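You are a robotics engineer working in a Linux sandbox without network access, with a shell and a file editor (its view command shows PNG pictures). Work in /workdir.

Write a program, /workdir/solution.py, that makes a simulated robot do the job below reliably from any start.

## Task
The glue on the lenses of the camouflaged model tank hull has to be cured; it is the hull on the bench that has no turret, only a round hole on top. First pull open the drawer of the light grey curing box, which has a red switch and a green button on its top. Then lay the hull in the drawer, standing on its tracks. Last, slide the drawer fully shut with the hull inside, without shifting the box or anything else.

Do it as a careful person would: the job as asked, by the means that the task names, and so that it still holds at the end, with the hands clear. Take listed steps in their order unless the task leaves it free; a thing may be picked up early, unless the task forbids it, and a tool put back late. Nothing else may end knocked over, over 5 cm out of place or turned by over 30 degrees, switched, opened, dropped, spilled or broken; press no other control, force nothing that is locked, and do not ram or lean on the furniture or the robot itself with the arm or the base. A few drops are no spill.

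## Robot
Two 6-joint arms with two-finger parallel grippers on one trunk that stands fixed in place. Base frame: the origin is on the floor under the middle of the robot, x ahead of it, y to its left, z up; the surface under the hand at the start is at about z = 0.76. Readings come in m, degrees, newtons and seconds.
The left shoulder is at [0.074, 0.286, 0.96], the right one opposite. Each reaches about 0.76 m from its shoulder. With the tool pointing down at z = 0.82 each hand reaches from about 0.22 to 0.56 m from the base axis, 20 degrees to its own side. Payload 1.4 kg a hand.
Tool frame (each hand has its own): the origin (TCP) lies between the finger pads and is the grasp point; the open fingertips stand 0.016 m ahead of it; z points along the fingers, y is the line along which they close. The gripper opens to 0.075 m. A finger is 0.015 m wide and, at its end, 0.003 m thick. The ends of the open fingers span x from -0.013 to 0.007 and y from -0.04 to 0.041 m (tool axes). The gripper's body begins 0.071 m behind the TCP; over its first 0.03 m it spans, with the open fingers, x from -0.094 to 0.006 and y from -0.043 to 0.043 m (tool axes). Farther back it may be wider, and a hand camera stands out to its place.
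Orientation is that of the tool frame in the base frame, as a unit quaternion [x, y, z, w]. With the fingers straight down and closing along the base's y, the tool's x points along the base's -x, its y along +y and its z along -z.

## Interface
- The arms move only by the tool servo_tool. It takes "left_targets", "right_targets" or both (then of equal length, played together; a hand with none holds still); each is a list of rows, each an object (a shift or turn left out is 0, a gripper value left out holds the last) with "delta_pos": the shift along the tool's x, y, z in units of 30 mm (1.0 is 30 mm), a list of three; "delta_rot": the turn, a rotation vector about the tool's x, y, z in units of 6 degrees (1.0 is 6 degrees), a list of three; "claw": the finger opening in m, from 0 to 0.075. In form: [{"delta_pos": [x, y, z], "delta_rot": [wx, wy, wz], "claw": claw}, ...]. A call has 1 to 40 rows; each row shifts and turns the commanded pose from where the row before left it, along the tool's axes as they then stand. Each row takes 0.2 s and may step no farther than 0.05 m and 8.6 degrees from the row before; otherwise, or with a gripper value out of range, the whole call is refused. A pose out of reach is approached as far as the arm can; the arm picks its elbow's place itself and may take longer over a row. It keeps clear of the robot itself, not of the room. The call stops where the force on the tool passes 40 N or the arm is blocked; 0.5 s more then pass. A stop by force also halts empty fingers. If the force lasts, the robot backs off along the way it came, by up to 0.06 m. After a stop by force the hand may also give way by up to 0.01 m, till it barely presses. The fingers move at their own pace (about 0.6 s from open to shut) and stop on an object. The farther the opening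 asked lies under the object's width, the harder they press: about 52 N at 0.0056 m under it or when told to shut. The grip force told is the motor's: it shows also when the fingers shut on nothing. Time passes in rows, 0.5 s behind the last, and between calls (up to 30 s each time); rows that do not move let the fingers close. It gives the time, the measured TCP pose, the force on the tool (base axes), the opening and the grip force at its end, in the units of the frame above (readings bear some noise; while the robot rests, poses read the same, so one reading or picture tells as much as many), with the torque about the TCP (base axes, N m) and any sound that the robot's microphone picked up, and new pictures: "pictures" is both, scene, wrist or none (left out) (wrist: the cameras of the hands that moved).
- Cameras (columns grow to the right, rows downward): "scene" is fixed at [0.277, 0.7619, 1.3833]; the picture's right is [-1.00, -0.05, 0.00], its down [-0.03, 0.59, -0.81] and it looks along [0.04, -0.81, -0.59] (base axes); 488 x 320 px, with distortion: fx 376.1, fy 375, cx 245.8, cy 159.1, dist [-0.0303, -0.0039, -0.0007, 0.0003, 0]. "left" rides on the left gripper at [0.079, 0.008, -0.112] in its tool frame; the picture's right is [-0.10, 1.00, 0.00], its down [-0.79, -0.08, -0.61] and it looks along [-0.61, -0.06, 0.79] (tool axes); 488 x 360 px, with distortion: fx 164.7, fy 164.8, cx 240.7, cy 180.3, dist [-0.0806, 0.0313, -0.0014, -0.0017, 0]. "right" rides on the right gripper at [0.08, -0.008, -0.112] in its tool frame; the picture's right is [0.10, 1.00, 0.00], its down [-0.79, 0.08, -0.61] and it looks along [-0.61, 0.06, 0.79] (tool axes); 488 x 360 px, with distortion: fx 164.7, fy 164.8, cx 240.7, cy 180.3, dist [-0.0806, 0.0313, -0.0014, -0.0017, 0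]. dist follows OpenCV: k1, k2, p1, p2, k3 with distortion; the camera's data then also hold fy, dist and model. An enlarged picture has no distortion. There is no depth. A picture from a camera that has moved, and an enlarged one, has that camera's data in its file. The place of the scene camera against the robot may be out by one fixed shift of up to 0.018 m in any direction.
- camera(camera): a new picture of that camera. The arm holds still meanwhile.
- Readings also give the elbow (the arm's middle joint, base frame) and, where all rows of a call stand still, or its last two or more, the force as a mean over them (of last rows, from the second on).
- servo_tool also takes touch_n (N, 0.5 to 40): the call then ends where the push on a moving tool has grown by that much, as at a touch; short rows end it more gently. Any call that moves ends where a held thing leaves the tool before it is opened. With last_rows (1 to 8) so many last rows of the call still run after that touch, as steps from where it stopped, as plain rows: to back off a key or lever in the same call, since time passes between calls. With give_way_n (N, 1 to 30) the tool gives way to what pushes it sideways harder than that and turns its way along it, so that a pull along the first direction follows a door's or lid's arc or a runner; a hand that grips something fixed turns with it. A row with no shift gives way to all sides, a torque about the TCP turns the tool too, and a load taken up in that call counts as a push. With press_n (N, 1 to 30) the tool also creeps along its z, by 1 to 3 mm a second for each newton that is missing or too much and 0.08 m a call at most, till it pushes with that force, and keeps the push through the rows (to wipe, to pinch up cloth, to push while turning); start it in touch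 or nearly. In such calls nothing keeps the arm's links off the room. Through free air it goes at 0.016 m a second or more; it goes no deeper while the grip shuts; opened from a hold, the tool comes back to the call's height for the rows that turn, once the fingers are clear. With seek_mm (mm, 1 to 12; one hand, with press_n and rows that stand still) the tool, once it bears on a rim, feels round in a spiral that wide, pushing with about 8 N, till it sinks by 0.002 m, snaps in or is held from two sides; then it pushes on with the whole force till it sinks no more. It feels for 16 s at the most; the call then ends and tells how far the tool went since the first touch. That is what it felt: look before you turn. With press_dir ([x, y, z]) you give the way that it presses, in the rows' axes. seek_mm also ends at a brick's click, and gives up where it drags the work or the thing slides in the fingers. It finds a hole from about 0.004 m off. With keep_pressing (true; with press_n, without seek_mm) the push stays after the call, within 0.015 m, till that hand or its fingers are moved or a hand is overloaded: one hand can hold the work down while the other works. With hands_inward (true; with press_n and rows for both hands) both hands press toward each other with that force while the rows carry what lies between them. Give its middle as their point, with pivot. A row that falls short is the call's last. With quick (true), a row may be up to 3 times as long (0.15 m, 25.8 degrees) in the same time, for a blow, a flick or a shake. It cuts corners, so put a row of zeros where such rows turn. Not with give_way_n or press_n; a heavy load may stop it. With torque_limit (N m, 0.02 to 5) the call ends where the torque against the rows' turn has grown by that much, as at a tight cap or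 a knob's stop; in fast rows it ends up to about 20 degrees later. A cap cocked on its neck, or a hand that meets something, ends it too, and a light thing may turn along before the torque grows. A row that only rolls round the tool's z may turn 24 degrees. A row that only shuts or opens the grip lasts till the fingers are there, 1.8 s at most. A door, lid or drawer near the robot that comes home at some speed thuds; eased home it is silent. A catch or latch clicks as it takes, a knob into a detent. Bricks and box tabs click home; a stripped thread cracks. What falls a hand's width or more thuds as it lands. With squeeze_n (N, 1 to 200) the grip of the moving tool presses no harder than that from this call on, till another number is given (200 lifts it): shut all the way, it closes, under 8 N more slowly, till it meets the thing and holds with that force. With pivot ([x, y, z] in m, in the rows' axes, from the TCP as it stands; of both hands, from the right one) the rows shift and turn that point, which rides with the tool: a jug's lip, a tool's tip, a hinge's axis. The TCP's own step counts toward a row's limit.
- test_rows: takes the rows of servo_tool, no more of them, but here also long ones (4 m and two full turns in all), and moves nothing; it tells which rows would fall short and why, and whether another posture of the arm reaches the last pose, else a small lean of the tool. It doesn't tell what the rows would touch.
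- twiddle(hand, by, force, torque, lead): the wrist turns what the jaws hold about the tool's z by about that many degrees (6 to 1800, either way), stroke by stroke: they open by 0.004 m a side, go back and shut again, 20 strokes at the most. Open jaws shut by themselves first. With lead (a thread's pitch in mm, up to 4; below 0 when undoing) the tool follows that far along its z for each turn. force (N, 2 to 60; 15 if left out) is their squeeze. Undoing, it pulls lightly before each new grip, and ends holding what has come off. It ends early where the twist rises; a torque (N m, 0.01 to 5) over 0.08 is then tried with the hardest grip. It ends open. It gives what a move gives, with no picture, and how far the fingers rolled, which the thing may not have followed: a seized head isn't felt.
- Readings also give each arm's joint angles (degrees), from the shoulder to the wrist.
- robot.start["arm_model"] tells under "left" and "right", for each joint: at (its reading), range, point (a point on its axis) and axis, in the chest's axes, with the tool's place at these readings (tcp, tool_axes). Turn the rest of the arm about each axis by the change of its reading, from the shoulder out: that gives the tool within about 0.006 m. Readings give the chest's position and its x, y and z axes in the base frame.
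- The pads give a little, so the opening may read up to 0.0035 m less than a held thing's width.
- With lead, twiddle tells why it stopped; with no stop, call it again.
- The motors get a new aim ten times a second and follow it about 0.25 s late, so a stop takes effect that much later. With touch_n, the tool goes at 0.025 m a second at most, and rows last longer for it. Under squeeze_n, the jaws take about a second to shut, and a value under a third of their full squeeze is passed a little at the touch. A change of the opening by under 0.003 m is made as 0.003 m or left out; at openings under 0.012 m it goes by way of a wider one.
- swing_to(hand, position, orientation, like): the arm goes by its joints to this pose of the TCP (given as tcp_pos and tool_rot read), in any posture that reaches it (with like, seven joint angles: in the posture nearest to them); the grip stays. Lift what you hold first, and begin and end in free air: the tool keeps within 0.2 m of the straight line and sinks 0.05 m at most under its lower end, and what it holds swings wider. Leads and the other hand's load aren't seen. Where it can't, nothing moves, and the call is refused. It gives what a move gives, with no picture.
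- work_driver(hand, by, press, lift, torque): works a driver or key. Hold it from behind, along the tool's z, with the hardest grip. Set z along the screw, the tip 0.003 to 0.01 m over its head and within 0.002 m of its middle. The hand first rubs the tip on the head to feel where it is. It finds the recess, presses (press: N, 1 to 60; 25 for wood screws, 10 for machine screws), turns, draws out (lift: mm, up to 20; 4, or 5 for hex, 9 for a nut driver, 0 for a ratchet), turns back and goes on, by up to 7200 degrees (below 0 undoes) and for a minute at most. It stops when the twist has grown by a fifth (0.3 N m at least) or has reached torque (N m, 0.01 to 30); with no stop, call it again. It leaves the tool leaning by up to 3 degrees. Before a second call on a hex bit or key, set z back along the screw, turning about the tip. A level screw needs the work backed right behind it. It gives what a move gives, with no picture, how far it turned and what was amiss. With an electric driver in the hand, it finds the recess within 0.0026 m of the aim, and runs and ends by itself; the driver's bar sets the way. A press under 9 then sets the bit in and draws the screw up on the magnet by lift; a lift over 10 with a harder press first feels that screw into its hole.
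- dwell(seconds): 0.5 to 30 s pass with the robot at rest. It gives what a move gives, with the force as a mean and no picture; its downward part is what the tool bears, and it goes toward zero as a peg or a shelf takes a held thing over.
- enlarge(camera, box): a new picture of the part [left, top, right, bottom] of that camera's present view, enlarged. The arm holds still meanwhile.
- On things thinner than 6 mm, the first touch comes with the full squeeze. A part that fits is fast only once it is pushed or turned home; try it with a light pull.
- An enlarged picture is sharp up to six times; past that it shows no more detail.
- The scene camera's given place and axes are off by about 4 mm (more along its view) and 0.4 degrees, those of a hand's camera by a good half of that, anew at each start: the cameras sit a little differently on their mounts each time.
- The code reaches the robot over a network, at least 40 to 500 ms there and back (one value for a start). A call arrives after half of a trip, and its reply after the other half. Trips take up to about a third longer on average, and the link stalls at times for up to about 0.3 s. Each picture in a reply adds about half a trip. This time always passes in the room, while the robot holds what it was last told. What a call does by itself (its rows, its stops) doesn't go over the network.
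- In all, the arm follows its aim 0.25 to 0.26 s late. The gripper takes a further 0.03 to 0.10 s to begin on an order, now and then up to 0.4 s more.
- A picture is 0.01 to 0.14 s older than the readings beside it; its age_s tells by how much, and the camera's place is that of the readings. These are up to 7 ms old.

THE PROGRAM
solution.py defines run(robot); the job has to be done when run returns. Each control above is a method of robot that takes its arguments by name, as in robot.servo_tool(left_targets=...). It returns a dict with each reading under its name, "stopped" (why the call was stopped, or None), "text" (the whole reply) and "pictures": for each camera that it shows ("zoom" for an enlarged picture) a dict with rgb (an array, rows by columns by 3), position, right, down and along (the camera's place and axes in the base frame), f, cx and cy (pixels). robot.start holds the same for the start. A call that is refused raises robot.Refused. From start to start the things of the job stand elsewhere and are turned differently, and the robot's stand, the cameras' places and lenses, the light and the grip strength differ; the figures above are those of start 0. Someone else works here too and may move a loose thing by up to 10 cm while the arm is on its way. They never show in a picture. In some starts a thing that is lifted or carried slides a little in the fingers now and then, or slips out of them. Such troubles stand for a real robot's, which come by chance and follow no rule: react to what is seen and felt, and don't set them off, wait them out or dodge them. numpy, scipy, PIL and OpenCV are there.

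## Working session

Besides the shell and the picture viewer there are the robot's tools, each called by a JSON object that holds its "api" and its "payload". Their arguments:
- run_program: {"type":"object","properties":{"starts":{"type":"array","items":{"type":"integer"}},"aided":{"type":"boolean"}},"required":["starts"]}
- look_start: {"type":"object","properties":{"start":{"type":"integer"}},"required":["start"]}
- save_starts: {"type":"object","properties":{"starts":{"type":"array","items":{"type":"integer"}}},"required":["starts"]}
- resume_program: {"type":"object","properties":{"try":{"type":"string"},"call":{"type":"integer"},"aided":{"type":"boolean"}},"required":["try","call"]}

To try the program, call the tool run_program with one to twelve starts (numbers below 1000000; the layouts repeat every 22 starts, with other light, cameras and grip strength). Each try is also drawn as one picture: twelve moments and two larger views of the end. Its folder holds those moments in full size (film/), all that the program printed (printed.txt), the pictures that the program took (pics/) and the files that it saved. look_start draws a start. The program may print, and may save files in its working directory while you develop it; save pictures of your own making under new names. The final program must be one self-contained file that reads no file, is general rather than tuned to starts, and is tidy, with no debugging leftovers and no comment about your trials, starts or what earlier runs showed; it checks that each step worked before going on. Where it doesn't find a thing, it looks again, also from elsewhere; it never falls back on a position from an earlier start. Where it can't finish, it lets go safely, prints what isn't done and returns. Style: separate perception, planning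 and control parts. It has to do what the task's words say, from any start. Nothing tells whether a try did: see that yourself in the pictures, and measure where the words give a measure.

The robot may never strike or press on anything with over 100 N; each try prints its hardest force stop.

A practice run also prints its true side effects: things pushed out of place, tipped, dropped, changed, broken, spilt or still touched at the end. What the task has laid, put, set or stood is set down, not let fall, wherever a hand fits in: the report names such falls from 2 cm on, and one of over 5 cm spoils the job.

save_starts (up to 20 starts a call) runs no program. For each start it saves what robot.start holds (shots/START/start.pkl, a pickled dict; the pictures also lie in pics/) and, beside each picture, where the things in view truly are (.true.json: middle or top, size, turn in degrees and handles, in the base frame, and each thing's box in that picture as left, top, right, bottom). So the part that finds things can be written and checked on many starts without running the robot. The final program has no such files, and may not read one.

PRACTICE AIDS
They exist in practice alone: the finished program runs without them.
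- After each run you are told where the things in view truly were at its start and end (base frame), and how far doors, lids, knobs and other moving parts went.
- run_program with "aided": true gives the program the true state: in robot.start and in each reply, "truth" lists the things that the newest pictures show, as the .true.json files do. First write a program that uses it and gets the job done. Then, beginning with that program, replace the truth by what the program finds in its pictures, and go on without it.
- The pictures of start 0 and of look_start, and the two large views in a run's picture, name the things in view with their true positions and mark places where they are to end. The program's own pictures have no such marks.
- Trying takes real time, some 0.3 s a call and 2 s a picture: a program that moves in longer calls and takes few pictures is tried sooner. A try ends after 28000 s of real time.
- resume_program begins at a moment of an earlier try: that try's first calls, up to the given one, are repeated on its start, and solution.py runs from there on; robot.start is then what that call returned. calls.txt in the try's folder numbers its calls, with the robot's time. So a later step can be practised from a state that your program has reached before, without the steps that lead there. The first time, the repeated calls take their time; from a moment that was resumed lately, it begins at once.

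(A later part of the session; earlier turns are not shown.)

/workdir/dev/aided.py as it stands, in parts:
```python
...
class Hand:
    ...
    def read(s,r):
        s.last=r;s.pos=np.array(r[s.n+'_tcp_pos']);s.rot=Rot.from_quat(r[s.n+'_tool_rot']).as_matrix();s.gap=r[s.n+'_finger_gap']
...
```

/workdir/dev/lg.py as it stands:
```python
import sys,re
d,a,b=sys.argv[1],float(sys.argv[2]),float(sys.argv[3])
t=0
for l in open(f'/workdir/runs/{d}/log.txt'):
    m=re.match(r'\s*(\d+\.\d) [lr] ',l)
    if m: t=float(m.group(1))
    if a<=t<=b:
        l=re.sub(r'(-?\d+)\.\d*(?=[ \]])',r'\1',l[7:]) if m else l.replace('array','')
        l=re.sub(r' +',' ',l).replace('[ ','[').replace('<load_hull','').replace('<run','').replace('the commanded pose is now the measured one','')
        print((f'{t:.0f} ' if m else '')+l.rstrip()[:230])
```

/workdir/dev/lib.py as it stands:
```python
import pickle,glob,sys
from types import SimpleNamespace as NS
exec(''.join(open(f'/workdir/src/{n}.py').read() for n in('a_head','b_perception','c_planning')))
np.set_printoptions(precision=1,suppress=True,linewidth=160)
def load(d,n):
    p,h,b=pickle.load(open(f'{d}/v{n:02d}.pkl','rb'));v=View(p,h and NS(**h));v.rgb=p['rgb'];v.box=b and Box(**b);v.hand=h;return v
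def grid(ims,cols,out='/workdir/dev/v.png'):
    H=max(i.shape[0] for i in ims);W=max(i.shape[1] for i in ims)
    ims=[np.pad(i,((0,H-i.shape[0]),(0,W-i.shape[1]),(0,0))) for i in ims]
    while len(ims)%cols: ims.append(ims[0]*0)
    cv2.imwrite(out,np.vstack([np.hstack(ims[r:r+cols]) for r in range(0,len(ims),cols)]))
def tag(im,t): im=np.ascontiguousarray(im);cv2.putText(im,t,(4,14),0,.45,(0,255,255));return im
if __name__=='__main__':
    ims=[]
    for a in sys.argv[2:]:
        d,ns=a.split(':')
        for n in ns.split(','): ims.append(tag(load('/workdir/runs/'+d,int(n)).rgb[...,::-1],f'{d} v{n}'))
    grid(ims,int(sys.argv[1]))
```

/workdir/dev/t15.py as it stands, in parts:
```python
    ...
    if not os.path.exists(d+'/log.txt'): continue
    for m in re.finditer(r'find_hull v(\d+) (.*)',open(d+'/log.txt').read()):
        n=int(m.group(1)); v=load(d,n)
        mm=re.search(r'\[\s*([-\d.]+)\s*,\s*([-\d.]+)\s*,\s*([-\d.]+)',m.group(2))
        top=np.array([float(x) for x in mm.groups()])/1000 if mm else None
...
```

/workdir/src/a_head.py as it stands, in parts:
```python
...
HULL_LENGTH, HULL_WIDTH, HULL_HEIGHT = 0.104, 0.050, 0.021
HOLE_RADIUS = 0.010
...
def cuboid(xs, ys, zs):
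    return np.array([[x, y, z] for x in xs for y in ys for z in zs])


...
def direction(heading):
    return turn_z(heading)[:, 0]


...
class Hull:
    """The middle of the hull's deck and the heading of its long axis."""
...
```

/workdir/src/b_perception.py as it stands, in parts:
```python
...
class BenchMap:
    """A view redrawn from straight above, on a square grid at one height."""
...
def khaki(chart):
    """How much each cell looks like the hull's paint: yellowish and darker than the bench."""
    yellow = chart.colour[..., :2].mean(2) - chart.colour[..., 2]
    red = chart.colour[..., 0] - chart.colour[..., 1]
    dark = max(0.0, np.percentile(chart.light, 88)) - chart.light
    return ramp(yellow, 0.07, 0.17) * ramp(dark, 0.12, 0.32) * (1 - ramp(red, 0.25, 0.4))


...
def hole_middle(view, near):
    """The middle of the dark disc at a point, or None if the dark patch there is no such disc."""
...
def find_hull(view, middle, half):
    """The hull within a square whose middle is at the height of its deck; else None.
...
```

{"api": "run_program", "payload": {"starts": [130,131,126,124]}}

```text
start 130: the program ran to its end; ended at 363 s after 283 calls; force stops 0; side effects: none; picture: runs/016_start130/film.png
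truly, at the start (base frame, m): curing box drawer middle [0.549, -0.18, 0.782], slid to 0.0 (shut 0.0, open 0.15); model tank hull middle [0.463, 0.381, 0.771], turned -128.0 degrees; outlet box switch middle [0.3, -0.545, 0.801], turned to -8.0 degrees (shut 8.0, open -8.0); curing box plug middle [0.385, -0.545, 0.812], turned 180.0 degrees; clear backing film middle [0.338, 0.054, 0.76], its own corners [[0.321, 0.076, 0.76], [0.334, 0.027, 0.76], [0.355, 0.033, 0.76], [0.343, 0.081, 0.76]], 100% lying open; black tweezers middle [0.277, 0.128, 0.764], turned 82.0 degrees; black tweezers leaf middle [0.272, 0.12, 0.764], turned to -0.0 degrees (shut 0.0, open 2.0); model road wheel middle [0.28, 0.034, 0.762], turned 22.0 degrees; model road wheel middle [0.266, 0.032, 0.762], turned 50.0 degrees; holographic foil sheet middle [0.395, 0.109, 0.76], its own corners [[0.332, 0.135, 0.76], [0.349, 0.058, 0.765], [0.458, 0.082, 0.76], [0.441, 0.16, 0.76]], 100% lying open; used foil sheet middle [0.41, 0.038, 0.76], its own corners [[0.359, 0.057, 0.76], [0.373, -0.001, 0.76], [0.46, 0.019, 0.76], [0.447, 0.078, 0.76]], 100% lying open; fume fan plug middle [0.49, -0.545, 0.812], turned 180.0 degrees; taped glue stand middle [0.377, 0.211, 0.779], turned -97.0 degrees; small parts tin middle [0.43, 0.184, 0.769], turned -90.0 degrees; curing box cord middle [0.417, -0.374, 0.775]; foil snippet middle [0.465, 0.238, 0.76], its own corners [[0.455, 0.242, 0.76], [0.457, 0.23, 0.76], [0.475, 0.234, 0.76], [0.473, 0.246, 0.76]], 100% lying open
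truly, at the end (base frame, m): curing box drawer middle [0.412, -0.18, 0.782], slid to 0.137 (shut 0.0, open 0.15); model tank hull middle [0.43, -0.074, 0.784], turned 179.0 degrees; drawer top [0.444, -0.18, 0.769], turned -90.0 degrees; curing box cord middle [0.417, -0.374, 0.775]; glue needle middle [0.379, 0.209, 0.795], turned -90.0 degrees; taped glue stand middle [0.377, 0.211, 0.779], turned -97.0 degrees; curing box plug middle [0.385, -0.545, 0.812], turned 180.0 degrees; rolled tape scrap middle [0.412, 0.216, 0.762], turned 7.0 degrees; outlet box switch middle [0.3, -0.545, 0.801], turned to -8.0 degrees (shut 8.0, open -8.0); model road wheel middle [0.427, 0.222, 0.762], turned -69.0 degrees; foil snippet middle [0.466, 0.258, 0.76], its own corners [[0.458, 0.267, 0.76], [0.456, 0.251, 0.76], [0.474, 0.249, 0.76], [0.476, 0.265, 0.76]], 100% lying open; fume fan cord middle [0.515, -0.407, 0.779]; foil snippet middle [0.465, 0.238, 0.76], its own corners [[0.455, 0.242, 0.76], [0.457, 0.23, 0.76], [0.475, 0.234, 0.76], [0.473, 0.246, 0.76]], 100% lying open; small parts tin middle [0.43, 0.184, 0.769], turned -90.0 degrees; model road wheel middle [0.446, 0.192, 0.766], turned 87.0 degrees; foil offcut middle [0.508, 0.251, 0.76], its own corners [[0.48, 0.291, 0.76], [0.489, 0.207, 0.76], [0.533, 0.211, 0.76], [0.535, 0.297, 0.76]], 100% lying open
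truly, parts that move: curing box drawer slides from 0 (shut) to 150 (open) mm: 0 at the start, 0 to 137.5 on the way, 137 at the end; outlet box switch turns from 8 (shut) to -8 (open) degrees: -8 at the start, -8 to -8 on the way, -8 at the end; black tweezers leaf turns from 0 (shut) to 2 (open) degrees: -0 at the start, -0 to -0 on the way, -0 at the end; curing box power switch turns from 8 (shut) to -8 (open) degrees: 8 at the start, 8 to 8 on the way, 8 at the end; curing box start button slides from 0 (shut) to 4 (open) mm: -0 at the start, -0 to -0 on the way, -0 at the end; fume fan switch turns from 8 (shut) to -8 (open) degrees: 8 at the start, 8 to 8 on the way, 8 at the end
Moving the hull: the hull slipped (hook).
Moving the hull: the hull is not where it was seen.
Moving the hull: the hull is not where it was seen.
Moving the hull: the hull is not where it was seen.
Moving the hull: the hull is not where it was seen.
Moving the hull: the hull is not where it was seen.
Moving the hull: the hull is not where it was seen.
Moving the hull: the hull is not where it was seen.
Not done: lay the hull in it, shut the drawer (the hull did not get into the drawer).

start 131: the program ran to its end; ended at 232 s after 150 calls; force stops 0; side effects: none; picture: runs/016_start131/film.png
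truly, at the start (base frame, m): curing box drawer middle [0.599, -0.23, 0.782], slid to 0.0 (shut 0.0, open 0.15); model tank hull middle [0.465, 0.363, 0.771], turned -113.0 degrees; black tweezers leaf middle [0.322, 0.07, 0.764], turned to -0.0 degrees (shut 0.0, open 2.0); black tweezers middle [0.327, 0.078, 0.764], turned 82.0 degrees; glue needle middle [0.429, 0.159, 0.795], turned -90.0 degrees; curing box start button middle [0.595, -0.29, 0.867], slid to -0.0 (shut 0.0, open 0.004); model road wheel middle [0.33, -0.016, 0.762], turned 22.0 degrees; model road wheel middle [0.316, -0.018, 0.762], turned 50.0 degrees; taped glue stand middle [0.427, 0.161, 0.779], turned -97.0 degrees; clear backing film middle [0.388, 0.004, 0.76], its own corners [[0.371, 0.026, 0.76], [0.384, -0.023, 0.76], [0.405, -0.017, 0.76], [0.392, 0.031, 0.76]], 100% lying open; curing box cord middle [0.467, -0.424, 0.775]; holographic foil sheet middle [0.445, 0.059, 0.76], its own corners [[0.382, 0.085, 0.76], [0.399, 0.008, 0.765], [0.508, 0.032, 0.76], [0.491, 0.11, 0.76]], 100% lying open; small parts tin middle [0.48, 0.134, 0.769], turned -90.0 degrees; curing box power switch middle [0.595, -0.165, 0.866], turned to 8.0 degrees (shut 8.0, open -8.0); used foil sheet middle [0.46, -0.012, 0.76], its own corners [[0.409, 0.007, 0.76], [0.423, -0.051, 0.76], [0.51, -0.031, 0.76], [0.497, 0.028, 0.76]], 100% lying open; curing box middle [0.65, -0.23, 0.812], turned -90.0 degrees
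truly, at the end (base frame, m): curing box drawer middle [0.599, -0.23, 0.782], slid to 0.0 (shut 0.0, open 0.15); model tank hull middle [0.623, -0.233, 0.783], turned 0.0 degrees; curing box cord middle [0.467, -0.424, 0.775]; curing box start button middle [0.595, -0.29, 0.867], slid to -0.0 (shut 0.0, open 0.004); taped glue stand middle [0.427, 0.161, 0.779], turned -97.0 degrees; outlet box switch middle [0.35, -0.595, 0.801], turned to -8.0 degrees (shut 8.0, open -8.0); model stowage box middle [0.505, 0.23, 0.761], turned 20.0 degrees; curing box plug middle [0.435, -0.595, 0.812], turned 180.0 degrees; rolled tape scrap middle [0.462, 0.166, 0.762], turned 7.0 degrees; nearly empty bag of model parts middle [0.425, 0.554, 0.765]; model road wheel middle [0.476, 0.172, 0.762], turned -69.0 degrees; fume fan cord middle [0.565, -0.457, 0.779]; foil snippet middle [0.516, 0.208, 0.76], its own corners [[0.508, 0.217, 0.76], [0.506, 0.201, 0.76], [0.524, 0.199, 0.76], [0.526, 0.215, 0.76]], 100% lying open; foil snippet middle [0.515, 0.188, 0.76], its own corners [[0.505, 0.192, 0.76], [0.507, 0.18, 0.76], [0.525, 0.184, 0.76], [0.523, 0.196, 0.76]], 100% lying open; curing box power switch middle [0.595, -0.165, 0.866], turned to 8.0 degrees (shut 8.0, open -8.0); small parts tin middle [0.48, 0.134, 0.769], turned -90.0 degrees
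truly, parts that move: curing box drawer slides from 0 (shut) to 150 (open) mm: 0 at the start, 0 to 139.4 on the way, 0 at the end; black tweezers leaf turns from 0 (shut) to 2 (open) degrees: -0 at the start, -0 to -0 on the way, -0 at the end; curing box start button slides from 0 (shut) to 4 (open) mm: -0 at the start, -0 to -0 on the way, -0 at the end; curing box power switch turns from 8 (shut) to -8 (open) degrees: 8 at the start, 8 to 8 on the way, 8 at the end; outlet box switch turns from 8 (shut) to -8 (open) degrees: -8 at the start, -8 to -8 on the way, -8 at the end; fume fan switch turns from 8 (shut) to -8 (open) degrees: 8 at the start, 8 to 8 on the way, 8 at the end; fan rotor turns from 0 (shut) to 360 (open) degrees: 0 at the start, 0 to 0 on the way, 0 at the end
Moving the hull: the hull slipped (hook).
Done: the hull stands in the shut drawer.

start 126: the program ran to its end; ended at 234 s after 144 calls; force stops 0; side effects: none; picture: runs/016_start126/film.png
truly, at the start (base frame, m): curing box drawer middle [0.549, -0.23, 0.782], slid to 0.0 (shut 0.0, open 0.15); model tank hull middle [0.331, 0.358, 0.771], turned 93.0 degrees; black tweezers middle [0.277, 0.078, 0.764], turned 82.0 degrees; black tweezers leaf middle [0.272, 0.07, 0.764], turned to -0.0 degrees (shut 0.0, open 2.0); model road wheel middle [0.28, -0.016, 0.762], turned 22.0 degrees; model road wheel middle [0.266, -0.018, 0.762], turned 50.0 degrees; holographic foil sheet middle [0.395, 0.059, 0.76], its own corners [[0.332, 0.085, 0.76], [0.349, 0.008, 0.765], [0.458, 0.032, 0.76], [0.441, 0.11, 0.76]], 100% lying open; used foil sheet middle [0.41, -0.012, 0.76], its own corners [[0.359, 0.007, 0.76], [0.373, -0.051, 0.76], [0.46, -0.031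, 0.76], [0.447, 0.028, 0.76]], 100% lying open; taped glue stand middle [0.377, 0.161, 0.779], turned -97.0 degrees; curing box start button middle [0.545, -0.29, 0.867], slid to -0.0 (shut 0.0, open 0.004); small parts tin middle [0.43, 0.134, 0.769], turned -90.0 degrees; curing box power switch middle [0.545, -0.165, 0.866], turned to 8.0 degrees (shut 8.0, open -8.0); curing box cord middle [0.417, -0.424, 0.775]; foil snippet middle [0.465, 0.188, 0.76], its own corners [[0.455, 0.192, 0.76], [0.457, 0.18, 0.76], [0.475, 0.184, 0.76], [0.473, 0.196, 0.76]], 100% lying open; foil snippet middle [0.466, 0.208, 0.76], its own corners [[0.458, 0.217, 0.76], [0.456, 0.201, 0.76], [0.474, 0.199, 0.76], [0.476, 0.215, 0.76]], 100% lying open; curing box middle [0.6, -0.23, 0.812], turned -90.0 degrees
truly, at the end (base frame, m): curing box drawer middle [0.549, -0.23, 0.782], slid to 0.0 (shut 0.0, open 0.15); model tank hull middle [0.565, -0.225, 0.783], turned 1.0 degrees; curing box cord middle [0.417, -0.424, 0.775]; curing box start button middle [0.545, -0.29, 0.867], slid to -0.0 (shut 0.0, open 0.004); glue needle middle [0.379, 0.159, 0.795], turned -90.0 degrees; taped glue stand middle [0.377, 0.161, 0.779], turned -97.0 degrees; fume fan cord middle [0.515, -0.457, 0.779]; foil snippet middle [0.466, 0.208, 0.76], its own corners [[0.458, 0.217, 0.76], [0.456, 0.201, 0.76], [0.474, 0.199, 0.76], [0.476, 0.215, 0.76]], 100% lying open; rolled tape scrap middle [0.412, 0.166, 0.762], turned 7.0 degrees; model road wheel middle [0.426, 0.172, 0.762], turned -69.0 degrees; curing box plug middle [0.385, -0.595, 0.812], turned 180.0 degrees; curing box power switch middle [0.545, -0.165, 0.866], turned to 8.0 degrees (shut 8.0, open -8.0); foil snippet middle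 [0.465, 0.188, 0.76], its own corners [[0.455, 0.192, 0.76], [0.457, 0.18, 0.76], [0.475, 0.184, 0.76], [0.473, 0.196, 0.76]], 100% lying open; outlet box switch middle [0.3, -0.595, 0.801], turned to -8.0 degrees (shut 8.0, open -8.0); nearly empty bag of model parts middle [0.375, 0.554, 0.765]; foil offcut middle [0.508, 0.201, 0.76], its own corners [[0.48, 0.241, 0.76], [0.489, 0.157, 0.76], [0.533, 0.161, 0.76], [0.535, 0.247, 0.76]], 100% lying open
truly, parts that move: curing box drawer slides from 0 (shut) to 150 (open) mm: 0 at the start, 0 to 140.3 on the way, 0 at the end; black tweezers leaf turns from 0 (shut) to 2 (open) degrees: -0 at the start, -0 to -0 on the way, -0 at the end; curing box start button slides from 0 (shut) to 4 (open) mm: -0 at the start, -0 to -0 on the way, -0 at the end; curing box power switch turns from 8 (shut) to -8 (open) degrees: 8 at the start, 8 to 8 on the way, 8 at the end; fume fan switch turns from 8 (shut) to -8 (open) degrees: 8 at the start, 8 to 8 on the way, 8 at the end; fan rotor turns from 0 (shut) to 360 (open) degrees: 0 at the start, 0 to 0 on the way, 0 at the end; outlet box switch turns from 8 (shut) to -8 (open) degrees: -8 at the start, -8 to -8 on the way, -8 at the end
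Moving the hull: the hull slipped (hook).
Done: the hull stands in the shut drawer.

start 124: the program ran to its end; ended at 239 s after 139 calls; force stops 0; side effects: none; picture: runs/016_start124/film.png
truly, at the start (base frame, m): curing box drawer middle [0.549, -0.18, 0.782], slid to 0.0 (shut 0.0, open 0.15); model tank hull middle [0.335, 0.375, 0.771], turned -67.0 degrees; model road wheel middle [0.266, 0.032, 0.762], turned 50.0 degrees; model road wheel middle [0.28, 0.034, 0.762], turned 22.0 degrees; black tweezers middle [0.277, 0.128, 0.764], turned 82.0 degrees; black tweezers leaf middle [0.272, 0.12, 0.764], turned to -0.0 degrees (shut 0.0, open 2.0); curing box start button middle [0.545, -0.24, 0.867], slid to -0.0 (shut 0.0, open 0.004); curing box cord middle [0.417, -0.374, 0.775]; curing box power switch middle [0.545, -0.115, 0.866], turned to 8.0 degrees (shut 8.0, open -8.0); holographic foil sheet middle [0.395, 0.109, 0.76], its own corners [[0.332, 0.135, 0.76], [0.349, 0.058, 0.765], [0.458, 0.082, 0.76], [0.441, 0.16, 0.76]], 100% lying open; used foil sheet middle [0.41, 0.038, 0.76], its own corners [[0.359, 0.057, 0.76], [0.373, -0.001, 0.76], [0.46, 0.019, 0.76], [0.447, 0.078, 0.76]], 100% lying open; taped glue stand middle [0.377, 0.211, 0.779], turned -97.0 degrees; curing box middle [0.6, -0.18, 0.812], turned -90.0 degrees; small parts tin middle [0.43, 0.184, 0.769], turned -90.0 degrees; fume fan cord middle [0.515, -0.407, 0.779]; foil snippet middle [0.465, 0.238, 0.76], its own corners [[0.455, 0.242, 0.76], [0.457, 0.23, 0.76], [0.475, 0.234, 0.76], [0.473, 0.246, 0.76]], 100% lying open
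truly, at the end (base frame, m): curing box drawer middle [0.549, -0.18, 0.782], slid to 0.0 (shut 0.0, open 0.15); model tank hull middle [0.565, -0.178, 0.783], turned -179.0 degrees; curing box cord middle [0.417, -0.374, 0.775]; glue needle middle [0.379, 0.209, 0.795], turned -90.0 degrees; taped glue stand middle [0.377, 0.211, 0.779], turned -97.0 degrees; curing box start button middle [0.545, -0.24, 0.867], slid to -0.0 (shut 0.0, open 0.004); curing box plug middle [0.385, -0.545, 0.812], turned 180.0 degrees; outlet box switch middle [0.3, -0.545, 0.801], turned to -8.0 degrees (shut 8.0, open -8.0); fume fan cord middle [0.515, -0.407, 0.779]; foil snippet middle [0.466, 0.258, 0.76], its own corners [[0.458, 0.267, 0.76], [0.456, 0.251, 0.76], [0.474, 0.249, 0.76], [0.476, 0.265, 0.76]], 100% lying open; foil snippet middle [0.465, 0.238, 0.76], its own corners [[0.455, 0.242, 0.76], [0.457, 0.23, 0.76], [0.475, 0.234, 0.76], [0.473, 0.246, 0.76]], 100% lying open; small parts tin middle [0.43, 0.184, 0.769], turned -90.0 degrees; model road wheel middle [0.446, 0.192, 0.766], turned 87.0 degrees; fume fan plug middle [0.49, -0.545, 0.812], turned 180.0 degrees; model stowage box middle [0.446, 0.176, 0.766], turned 75.0 degrees; foil offcut middle [0.508, 0.251, 0.76], its own corners [[0.48, 0.291, 0.76], [0.489, 0.207, 0.76], [0.533, 0.211, 0.76], [0.535, 0.297, 0.76]], 100% lying open
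truly, parts that move: curing box drawer slides from 0 (shut) to 150 (open) mm: 0 at the start, 0 to 138.1 on the way, 0 at the end; black tweezers leaf turns from 0 (shut) to 2 (open) degrees: -0 at the start, -0 to -0 on the way, -0 at the end; curing box start button slides from 0 (shut) to 4 (open) mm: -0 at the start, -0 to -0 on the way, -0 at the end; curing box power switch turns from 8 (shut) to -8 (open) degrees: 8 at the start, 8 to 8 on the way, 8 at the end; fume fan switch turns from 8 (shut) to -8 (open) degrees: 8 at the start, 8 to 8 on the way, 8 at the end; fan rotor turns from 0 (shut) to 360 (open) degrees: 0 at the start, 0 to 0 on the way, 0 at the end; outlet box switch turns from 8 (shut) to -8 (open) degrees: -8 at the start, -8 to -8 on the way, -8 at the end
Moving the hull: the hull slipped (hook).
Done: the hull stands in the shut drawer.
```

```bash
cd /workdir && grep -h HOOK runs/016*/log.txt; python dev/lg.py 016_start130 120 215 | grep -v "shift<\|settle<" | cut -c1-170; ls runs/016_start130/*.pkl | wc -l
```

```text
HOOK at [-177.7   32.3   57.2]
HOOK at [-174.5  117.3   64.6]
HOOK at [-174.    99.    58.7]
HOOK at [-172.6   66.5   56.9]
122 r [314 -4 779] err [1 1 11] att [65 0 -0] F [-1 -0 5] gap 75 touch_down<pick<lay_in_tray
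 find_hull v17 (([310.9, -4.5, 781. ]), 64) 1.7/0.81
 grip 0.0 -> 49.5 22.7 [313.9 -4.5 780.4]
128 r [310 -8 837] err [-3 -3 -11] att [65 -1 0] F [0 0 -2] gap 49 carry<_carry<pick<lay_in_tray
 find_hull v18 (([308.9, -8.8, 837.7]), 60) 1.5/0.69
129 r [311 -0 840 ] err [-0 -0 4] att [64 -0 0] F [-0 -2 -3 ] gap 49 carry<_carry<lay_in_tray
131 r [435 1 836 ] err [1 5 10] att [87 1 -1] F [-2 -2 -0] gap 49 carry<_carry<lay_in_tray
133 r [430 -75 818] err [-1 0 -10] att [87 -0 1 ] F [8 5 -1] gap 49 _carry<lay_in_tray
HOOK at [-174. 99. 58.7]
 grip 0.06 -> 60.5 0.1 [429.8 -76.5 818.3]
 grip 0.0 -> 49.0 25.5 [429.5 -77.2 818.4]
 grip 0.06 -> 59.8 0.0 [429.5 -77.2 818.3]
 grip 0.0 -> 0.0 34.4 [431.8 -77.4 852.7]
 grip 0.018 -> 17.9 0.0 [431.3 -76.8 852.4]
149 r [316 -172 1046] err [3 -1 4] att [-2 36 1] F [2 1 0] gap 17 fly<view_from<study_box<locate_box
 grip 0.075 -> 74.7 0.1 [314.8 -172.8 1045.4]
 find_box v19 [613.8 -186.3 760.5] head -2.1 travel 0.0
 fit_box v19 [613.1 -186. 762.3] head -2.3 travel 145.5 tilt [0.2 -0.1] score 100 panel 0.89
155 r [413 -86 918] err [-3 -0 2] att [30 18 -0] F [-6 -5 -2] gap 74 fly<view_from<study_hull<locate_hull
 find_hull v20 (([442.8, -62.3, 781. ]), 109) 1.6/0.74
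 grasp ((0, 0.03, 0), 0, 0.075, 0) of 39
 grasp ((0, 0.03, 0), 0, 0.075, 0) of 39
 grasp ((0, 0.03, 0), 0, 0.075, 0) of 39
159 r [434 -31 857] err [1 2 1] att [109 0 -0] F [3 2 1] gap 74 hover_over<pick<lay_in_tray
 find_hull v21 (([421.7, -61.8, 781. ]), 77) 1.5/0.75
 grasp ((0, 0, 0), 0, 0.075, 0) of 54
164 r [422 -58 861] err [0 3 5] att [77 0 -0] F [4 4 0] gap 74 hover_over<pick<lay_in_tray
 find_hull v22 None 1.5/-
173 r [314 -167 1049] err [1 3 7] att [-3 36 1] F [3 1 3] gap 74 fly<view_from<study_box<locate_box
 find_box v23 [613.1 -186.5 760.5] head -2.9 travel 0.0
 fit_box v23 [612.6 -186.7 762.2] head -2.3 travel 145.3 tilt [-0.2 -0.1] score 99 panel 0.88
177 r [404 -75 913] err [-4 -5 -2] att [32 18 -0] F [-8 -5 -1] gap 74 fly<view_from<study_hull<locate_hull
 find_hull v24 (([441.9, -62.8, 781. ]), 109) 1.6/0.74
 grasp ((0, 0.03, 0), 0, 0.075, 0) of 39
 grasp ((0, 0.03, 0), 0, 0.075, 0) of 39
 grasp ((0, 0.03, 0), 0, 0.075, 0) of 39
181 r [435 -35 858] err [3 -0 2] att [109 0 0] F [-3 -2 0] gap 74 hover_over<pick<lay_in_tray
 find_hull v25 (([420.2, -61.3, 781. ]), 75) 1.5/0.75
 grasp ((0, 0, 0), 0, 0.075, 0) of 53
189 r [420 -59 857] err [-0 2 1] att [75 0 -0] F [-4 -2 -1] gap 74 hover_over<pick<lay_in_tray
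 find_hull v26 (([431.2, -61. , 781. ]), 97) 1.5/0.65
 grasp ((0, 0.016, 0), 0, 0.075, 0) of 58
197 r [431 -46 860] err [1 -1 4] att [96 0 -0] F [3 1 0] gap 74 hover_over<pick<lay_in_tray
 find_hull v27 (([422.4, -59.8, 781. ]), 74) 1.5/0.71
206 r [314 -168 1051] err [1 2 9] att [-2 36 1] F [1 -0 -0] gap 74 fly<view_from<study_box<locate_box
 find_box v28 [614.2 -187.2 760.5] head -2.3 travel 0.0
 fit_box v28 [613.6 -187.2 762.1] head -2.3 travel 145.6 tilt [-0. -0.1] score 99 panel 0.88
211 r [411 -62 913] err [-1 -7 -2] att [33 18 -0] F [-6 -4 -1] gap 74 fly<view_from<study_hull<locate_hull
 find_hull v29 (([439.9, -62.7, 781. ]), 108) 1.7/0.75
 grasp ((0, 0.03, 0), 0, 0.075, 0) of 37
 grasp ((0, 0.03, 0), 0, 0.075, 0) of 37
 grasp ((0, 0.03, 0), 0, 0.075, 0) of 37
215 r [429 -29 859] err [-1 4 3] att [108 0 -0] F [2 2 1] gap 74 hover_over<pick<lay_in_tray
53
```

```bash
cd /workdir && python dev/lib.py 4 016_start130:19,20,21,22 016_start126:18,19,20,21 016_start124:18,19,20,21
```

```text
(no output)
```

View /workdir/dev/v.png

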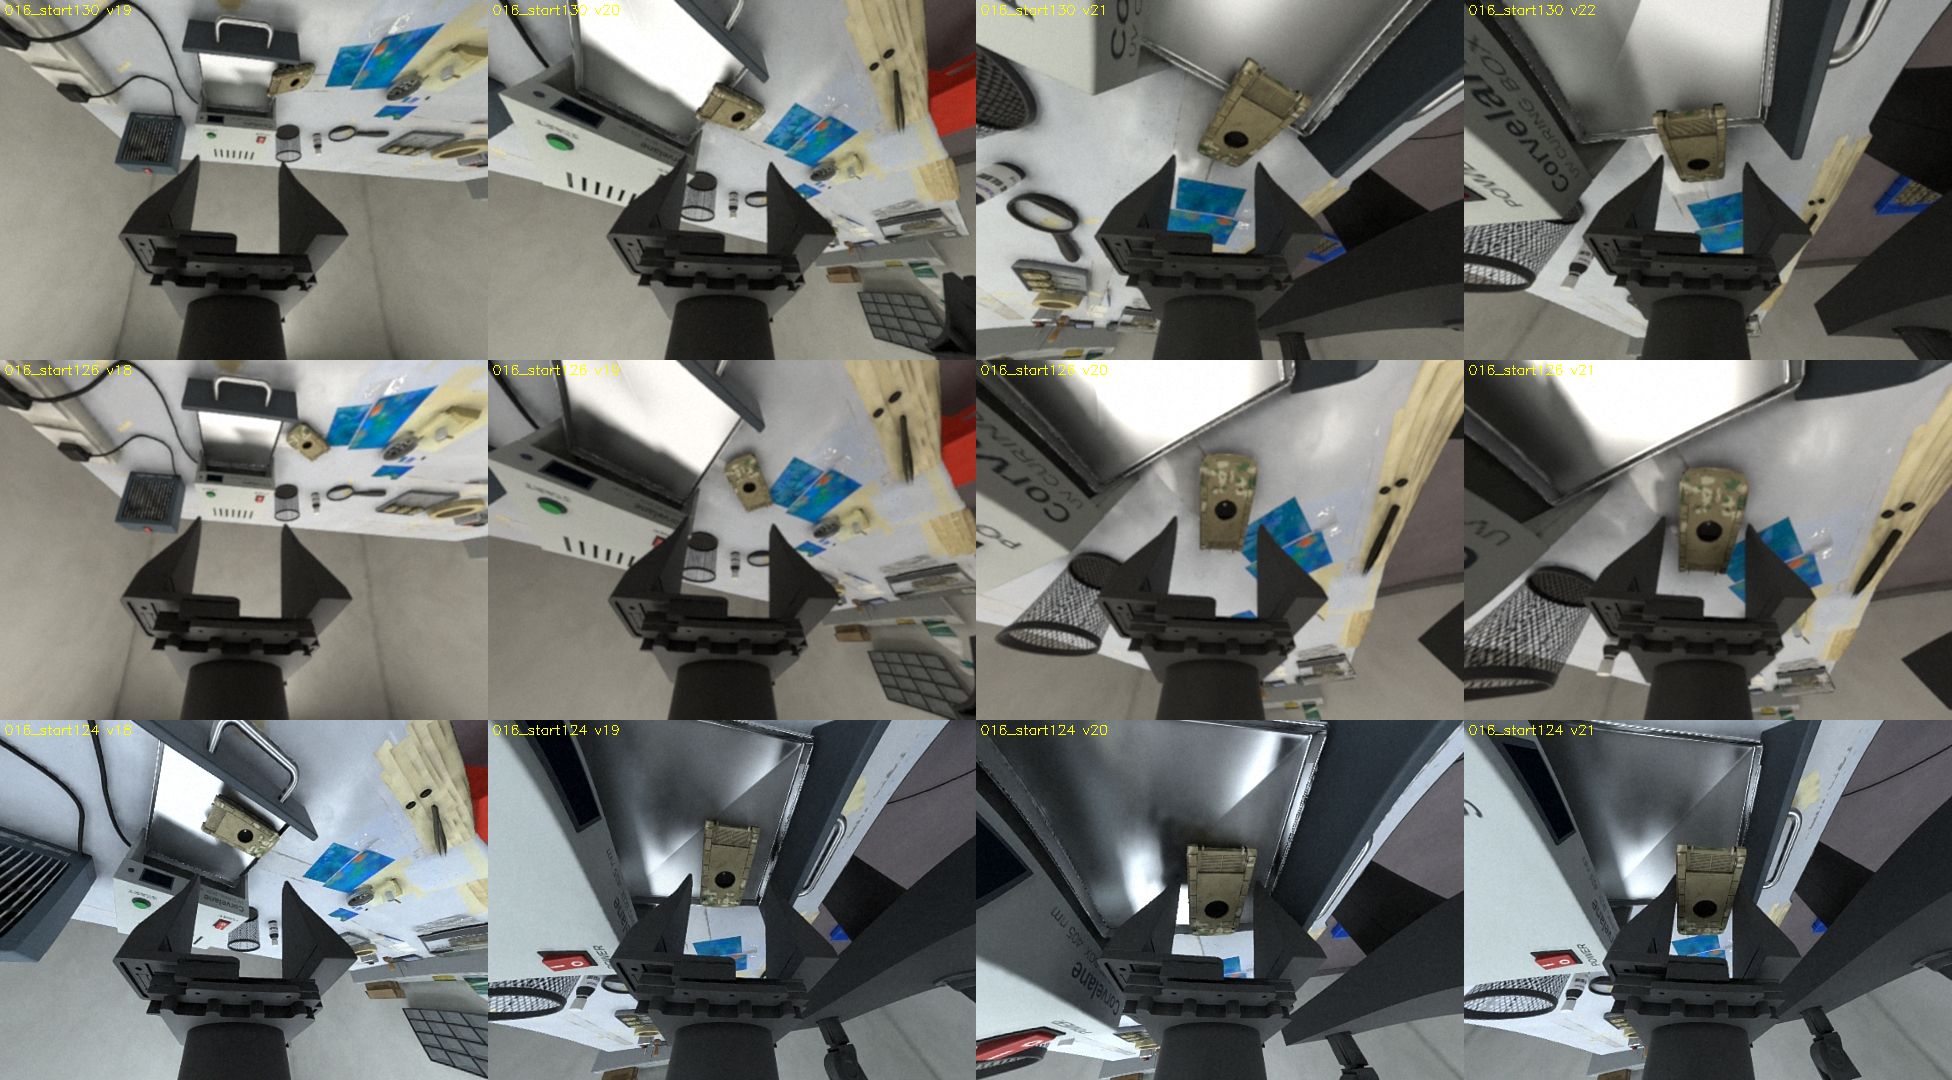

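```bash
cd /workdir/dev && cat > t18.py <<'E'
from lib import *
import lib,re,os,time
def outline(hull,pitch,eye):
    corners = cuboid((-HULL_LENGTH / 2, HULL_LENGTH / 2), (-HULL_WIDTH / 2, HULL_WIDTH / 2),(-0.004, -0.75 * HULL_HEIGHT))
    return hull.top + Rotation.from_euler('ZY',[hull.axis,pitch],degrees=True).apply(corners)
def fit(view, hole):
    chart = BenchMap(view, hole, 0.09, 0.001)
    paint = khaki(chart)
    paint[np.linalg.norm(chart.points - hole, axis=2) < HOLE_RADIUS + 0.002] = 1
    eye=view.eye
    res=[]
    for pitch in (0,-12,12,-24,24):
        h=hole+(eye-hole)*0.04*abs(np.sin(np.radians(pitch)))/(eye[2]-hole[2])
        def cover(hull):
            rays=outline(hull,pitch,eye)-eye
            cells = ((eye + rays * (hole[2] - eye[2]) / rays[:, 2:])[:, :2] - chart.points[0, 0, :2]) / chart.cell
            mask = np.zeros(paint.shape, np.uint8)
            cv2.fillConvexPoly(mask, cv2.convexHull((16 * cells[:, ::-1]).astype(np.int32)), 1, shift=4)
            return mask
        def gain(hull): return np.sum((paint - 0.5)[(cover(hull) > 0) & chart.seen])
        best = max((Hull(h, axis) for axis in range(0, 180, 6)), key=gain)
        for _ in range(2):
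            steps = np.arange(-0.008, 0.0085, 0.001)
            best = max((replace(best, top=h + step * direction(best.axis)) for step in steps), key=gain)
            best = max((replace(best, axis=best.axis + turn) for turn in range(-5, 6)), key=gain)
        res.append((gain(best),pitch,best))
    return res
if __name__=='__main__':
  for n in (20,21,22,24,25,26,27,29):
    v=load('/workdir/runs/016_start130',n)
    find_hull(v,np.array([.43,-.07,.781]),.05)
    p,c,s,m=find_hull.log[0]
    h=hole_middle(v,p); h=p if h is None else h
    r=fit(v,h)
    print(n,s.round(2).tolist(),' | '.join(f'{p}: {g/r[0][0]:.2f} {b.top[0]*1000:.0f} {b.top[1]*1000:.0f} a{b.axis}' for g,p,b in r))
  out=[]
  for d in sorted(glob.glob('/workdir/runs/01[35]*')):
    for m in re.finditer(r'find_hull v(\d+) (.*)',open(d+'/log.txt').read()):
        n=int(m.group(1)); v=load(d,n)
        mm=re.search(r'\[\s*([-\d.]+)\s*,\s*([-\d.]+)\s*,\s*([-\d.]+)',m.group(2))
        if not mm: continue
        top=np.array([float(x) for x in mm.groups()])/1000
        if find_hull(v,top,.03) is None: continue
        h=hole_middle(v,find_hull.log[0][0])
        if h is None: continue
        r=fit(v,h); b=max(r,key=lambda x:x[0])
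        out.append((b[0]/r[0][0],b[1],d[-12:],n,np.linalg.norm((b[2].top-r[0][2].top)[:2])*1000,b[2].axis-r[0][2].axis))
  print(len(out),np.percentile([o[0] for o in out],[50,75,90,95]).round(2).tolist())
  for o in sorted(out)[::-1][:20]: print('%.2f %d %s v%d shift %.0f turn %.0f'%o)
E
python t18.py
```

```text
20 [0.95, 0.65] 0: 1.00 443 -63 a109 | -12: 0.83 439 -66 a117 | 12: 1.03 436 -61 a99 | -24: 0.67 436 -68 a125 | 24: 1.17 431 -59 a89
21 [1.08, 0.78] 0: 1.00 422 -61 a77 | -12: 0.79 424 -64 a71 | 12: 1.10 425 -64 a79 | -24: 0.53 425 -67 a61 | 24: 1.17 429 -59 a88
22 [1.02, 0.57] 0: 1.00 433 -59 a99 | -12: 0.56 432 -65 a99 | 12: 1.20 431 -55 a87 | -24: 0.37 424 -61 a164 | 24: 1.44 430 -59 a87
24 [0.95, 0.65] 0: 1.00 442 -63 a109 | -12: 0.84 438 -66 a116 | 12: 1.03 435 -62 a100 | -24: 0.66 435 -67 a142 | 24: 1.15 430 -60 a90
25 [1.05, 0.75] 0: 1.00 420 -61 a75 | -12: 0.79 421 -64 a68 | 12: 1.10 424 -62 a77 | -24: 0.54 423 -66 a58 | 24: 1.17 427 -60 a84
26 [1.02, 0.6] 0: 1.00 431 -60 a97 | -12: 0.59 430 -65 a103 | 12: 1.21 429 -55 a88 | -24: 0.38 425 -61 a159 | 24: 1.44 427 -59 a87
27 [1.02, 0.65] 0: 1.00 423 -60 a74 | -12: 0.69 424 -64 a74 | 12: 1.11 425 -58 a80 | -24: 0.31 424 -63 a42 | 24: 1.24 427 -57 a86
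29 [0.98, 0.7] 0: 1.00 440 -63 a108 | -12: 0.85 437 -65 a115 | 12: 1.04 434 -61 a98 | -24: 0.69 434 -67 a121 | 24: 1.15 429 -58 a88
148 [1.0, 1.04, 1.07, 1.1]
1.31 24 015_start127 v11 shift 29 turn -121
1.29 -12 013_start121 v11 shift 15 turn -55
1.22 12 013_start121 v16 shift 9 turn -26
1.20 -12 013_start121 v15 shift 4 turn 167
1.20 -12 013_start121 v10 shift 1 turn -3
1.19 -12 015_start128 v12 shift 3 turn -1
1.18 -12 013_start118 v7 shift 4 turn -5
1.10 12 013_start124 v16 shift 2 turn -1
1.10 12 015_start123 v19 shift 2 turn -1
1.10 24 013_start122 v6 shift 13 turn -28
1.09 12 013_start123 v22 shift 2 turn -2
1.08 -12 015_start127 v6 shift 4 turn 0
1.08 12 013_start124 v15 shift 3 turn -3
1.08 -12 015_start127 v10 shift 1 turn -1
1.08 24 015_start129 v14 shift 7 turn -16
1.07 -12 015_start128 v11 shift 3 turn 4
1.07 12 013_start123 v19 shift 3 turn -3
1.07 -12 015_start129 v6 shift 5 turn 8
1.07 12 013_start118 v18 shift 3 turn -4
1.07 12 013_start123 v21 shift 2 turn -3
```

```bash
cd /workdir && for a in "015_start127 11" "013_start121 11" "013_start121 16" "013_start121 10"; do set -- $a; python dev/lg.py $1 0 999 | grep -B3 -A2 "find_hull v$2 " | cut -c1-160; echo; done; python dev/lib.py 4 015_start127:11 013_start121:11,16,10
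```

```text
63 l [458 337 775] err [0 0 5] att [-72 26 0] F [-1 0 5] gap 75 touch_down<pick<stage
64 l [458 336 775] err [0 -0 4] att [-72 26 0] F [-0 1 8] gap 75 shift<touch_down<pick<stage
65 l [458 336 775] err [-0 -0 -9] att [-72 26 0] F [-0 0 3] gap 75 shift<touch_down<pick<stage
 find_hull v11 (([456. , 342.2, 781. ]), 111) 2.1/0.65 0.9/-
 grip 0.0 -> 49.6 25.0 [455.6 336.5 775.2]
69 l [450 335 831] err [-5 -0 -13] att [-71 25 -1] F [-5 -0 -1] gap 49 carry<pick<stage

 find_hull v10 (([535.8, 352.9, 781. ]), 116) 1.8/0.69
 grip 0.0 -> 49.6 21.2 [536. 346.1 773.9]
68 l [529 344 825] err [-6 -1 -19] att [-62 25 -2] F [0 -0 -3] gap 49 carry<pick<stage
 find_hull v11 (([532.9, 337.7, 825.2]), 119) 1.9/0.74
71 l [421 306 851] err [3 1 3] att [0 26 0] F [7 0 -1] gap 49 carry<stage
73 l [423 222 856] err [4 274 8] att [-25 27 1] F [1 0 0] gap 29 carry<stage stopped in row 5 (left hand): the held thing left the tool;  ['stopped in row 5 (le

 find_hull v15 (([399.8, 259.8, 781. ]), 1) 2.0/0.61
 grip 0.0 -> 49.6 20.7 [404.9 261.8 772.6]
103 l [398 262 833] err [-6 0 -9] att [0 24 0] F [0 -0 -3 ] gap 49 carry<pick<stage
 find_hull v16 (([412.5, 257.6, 833.2]), 27) 2.1/0.66
104 l [422 223 854 ] err [1 1 6] att [-11 26 -0] F [-6 0 -0] gap 49 carry<stage
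108 l [420 -44 850] err [0 1 3 ] att [-105 25 0] F [-9 7 -1] gap 49 carry<stage

62 l [538 346 774] err [0 0 4] att [-64 26 -0] F [1 0 4 ] gap 75 touch_down<pick<stage
63 l [538 346 774] err [0 0 4] att [-64 26 -0] F [-1 0 5] gap 75 shift<touch_down<pick<stage
64 l [538 346 774] err [0 -0 -9] att [-63 26 -0] F [-0 -0 1] gap 75 shift<touch_down<pick<stage
 find_hull v10 (([535.8, 352.9, 781. ]), 116) 1.8/0.69
 grip 0.0 -> 49.6 21.2 [536. 346.1 773.9]
68 l [529 344 825] err [-6 -1 -19] att [-62 25 -2] F [0 -0 -3] gap 49 carry<pick<stage
```

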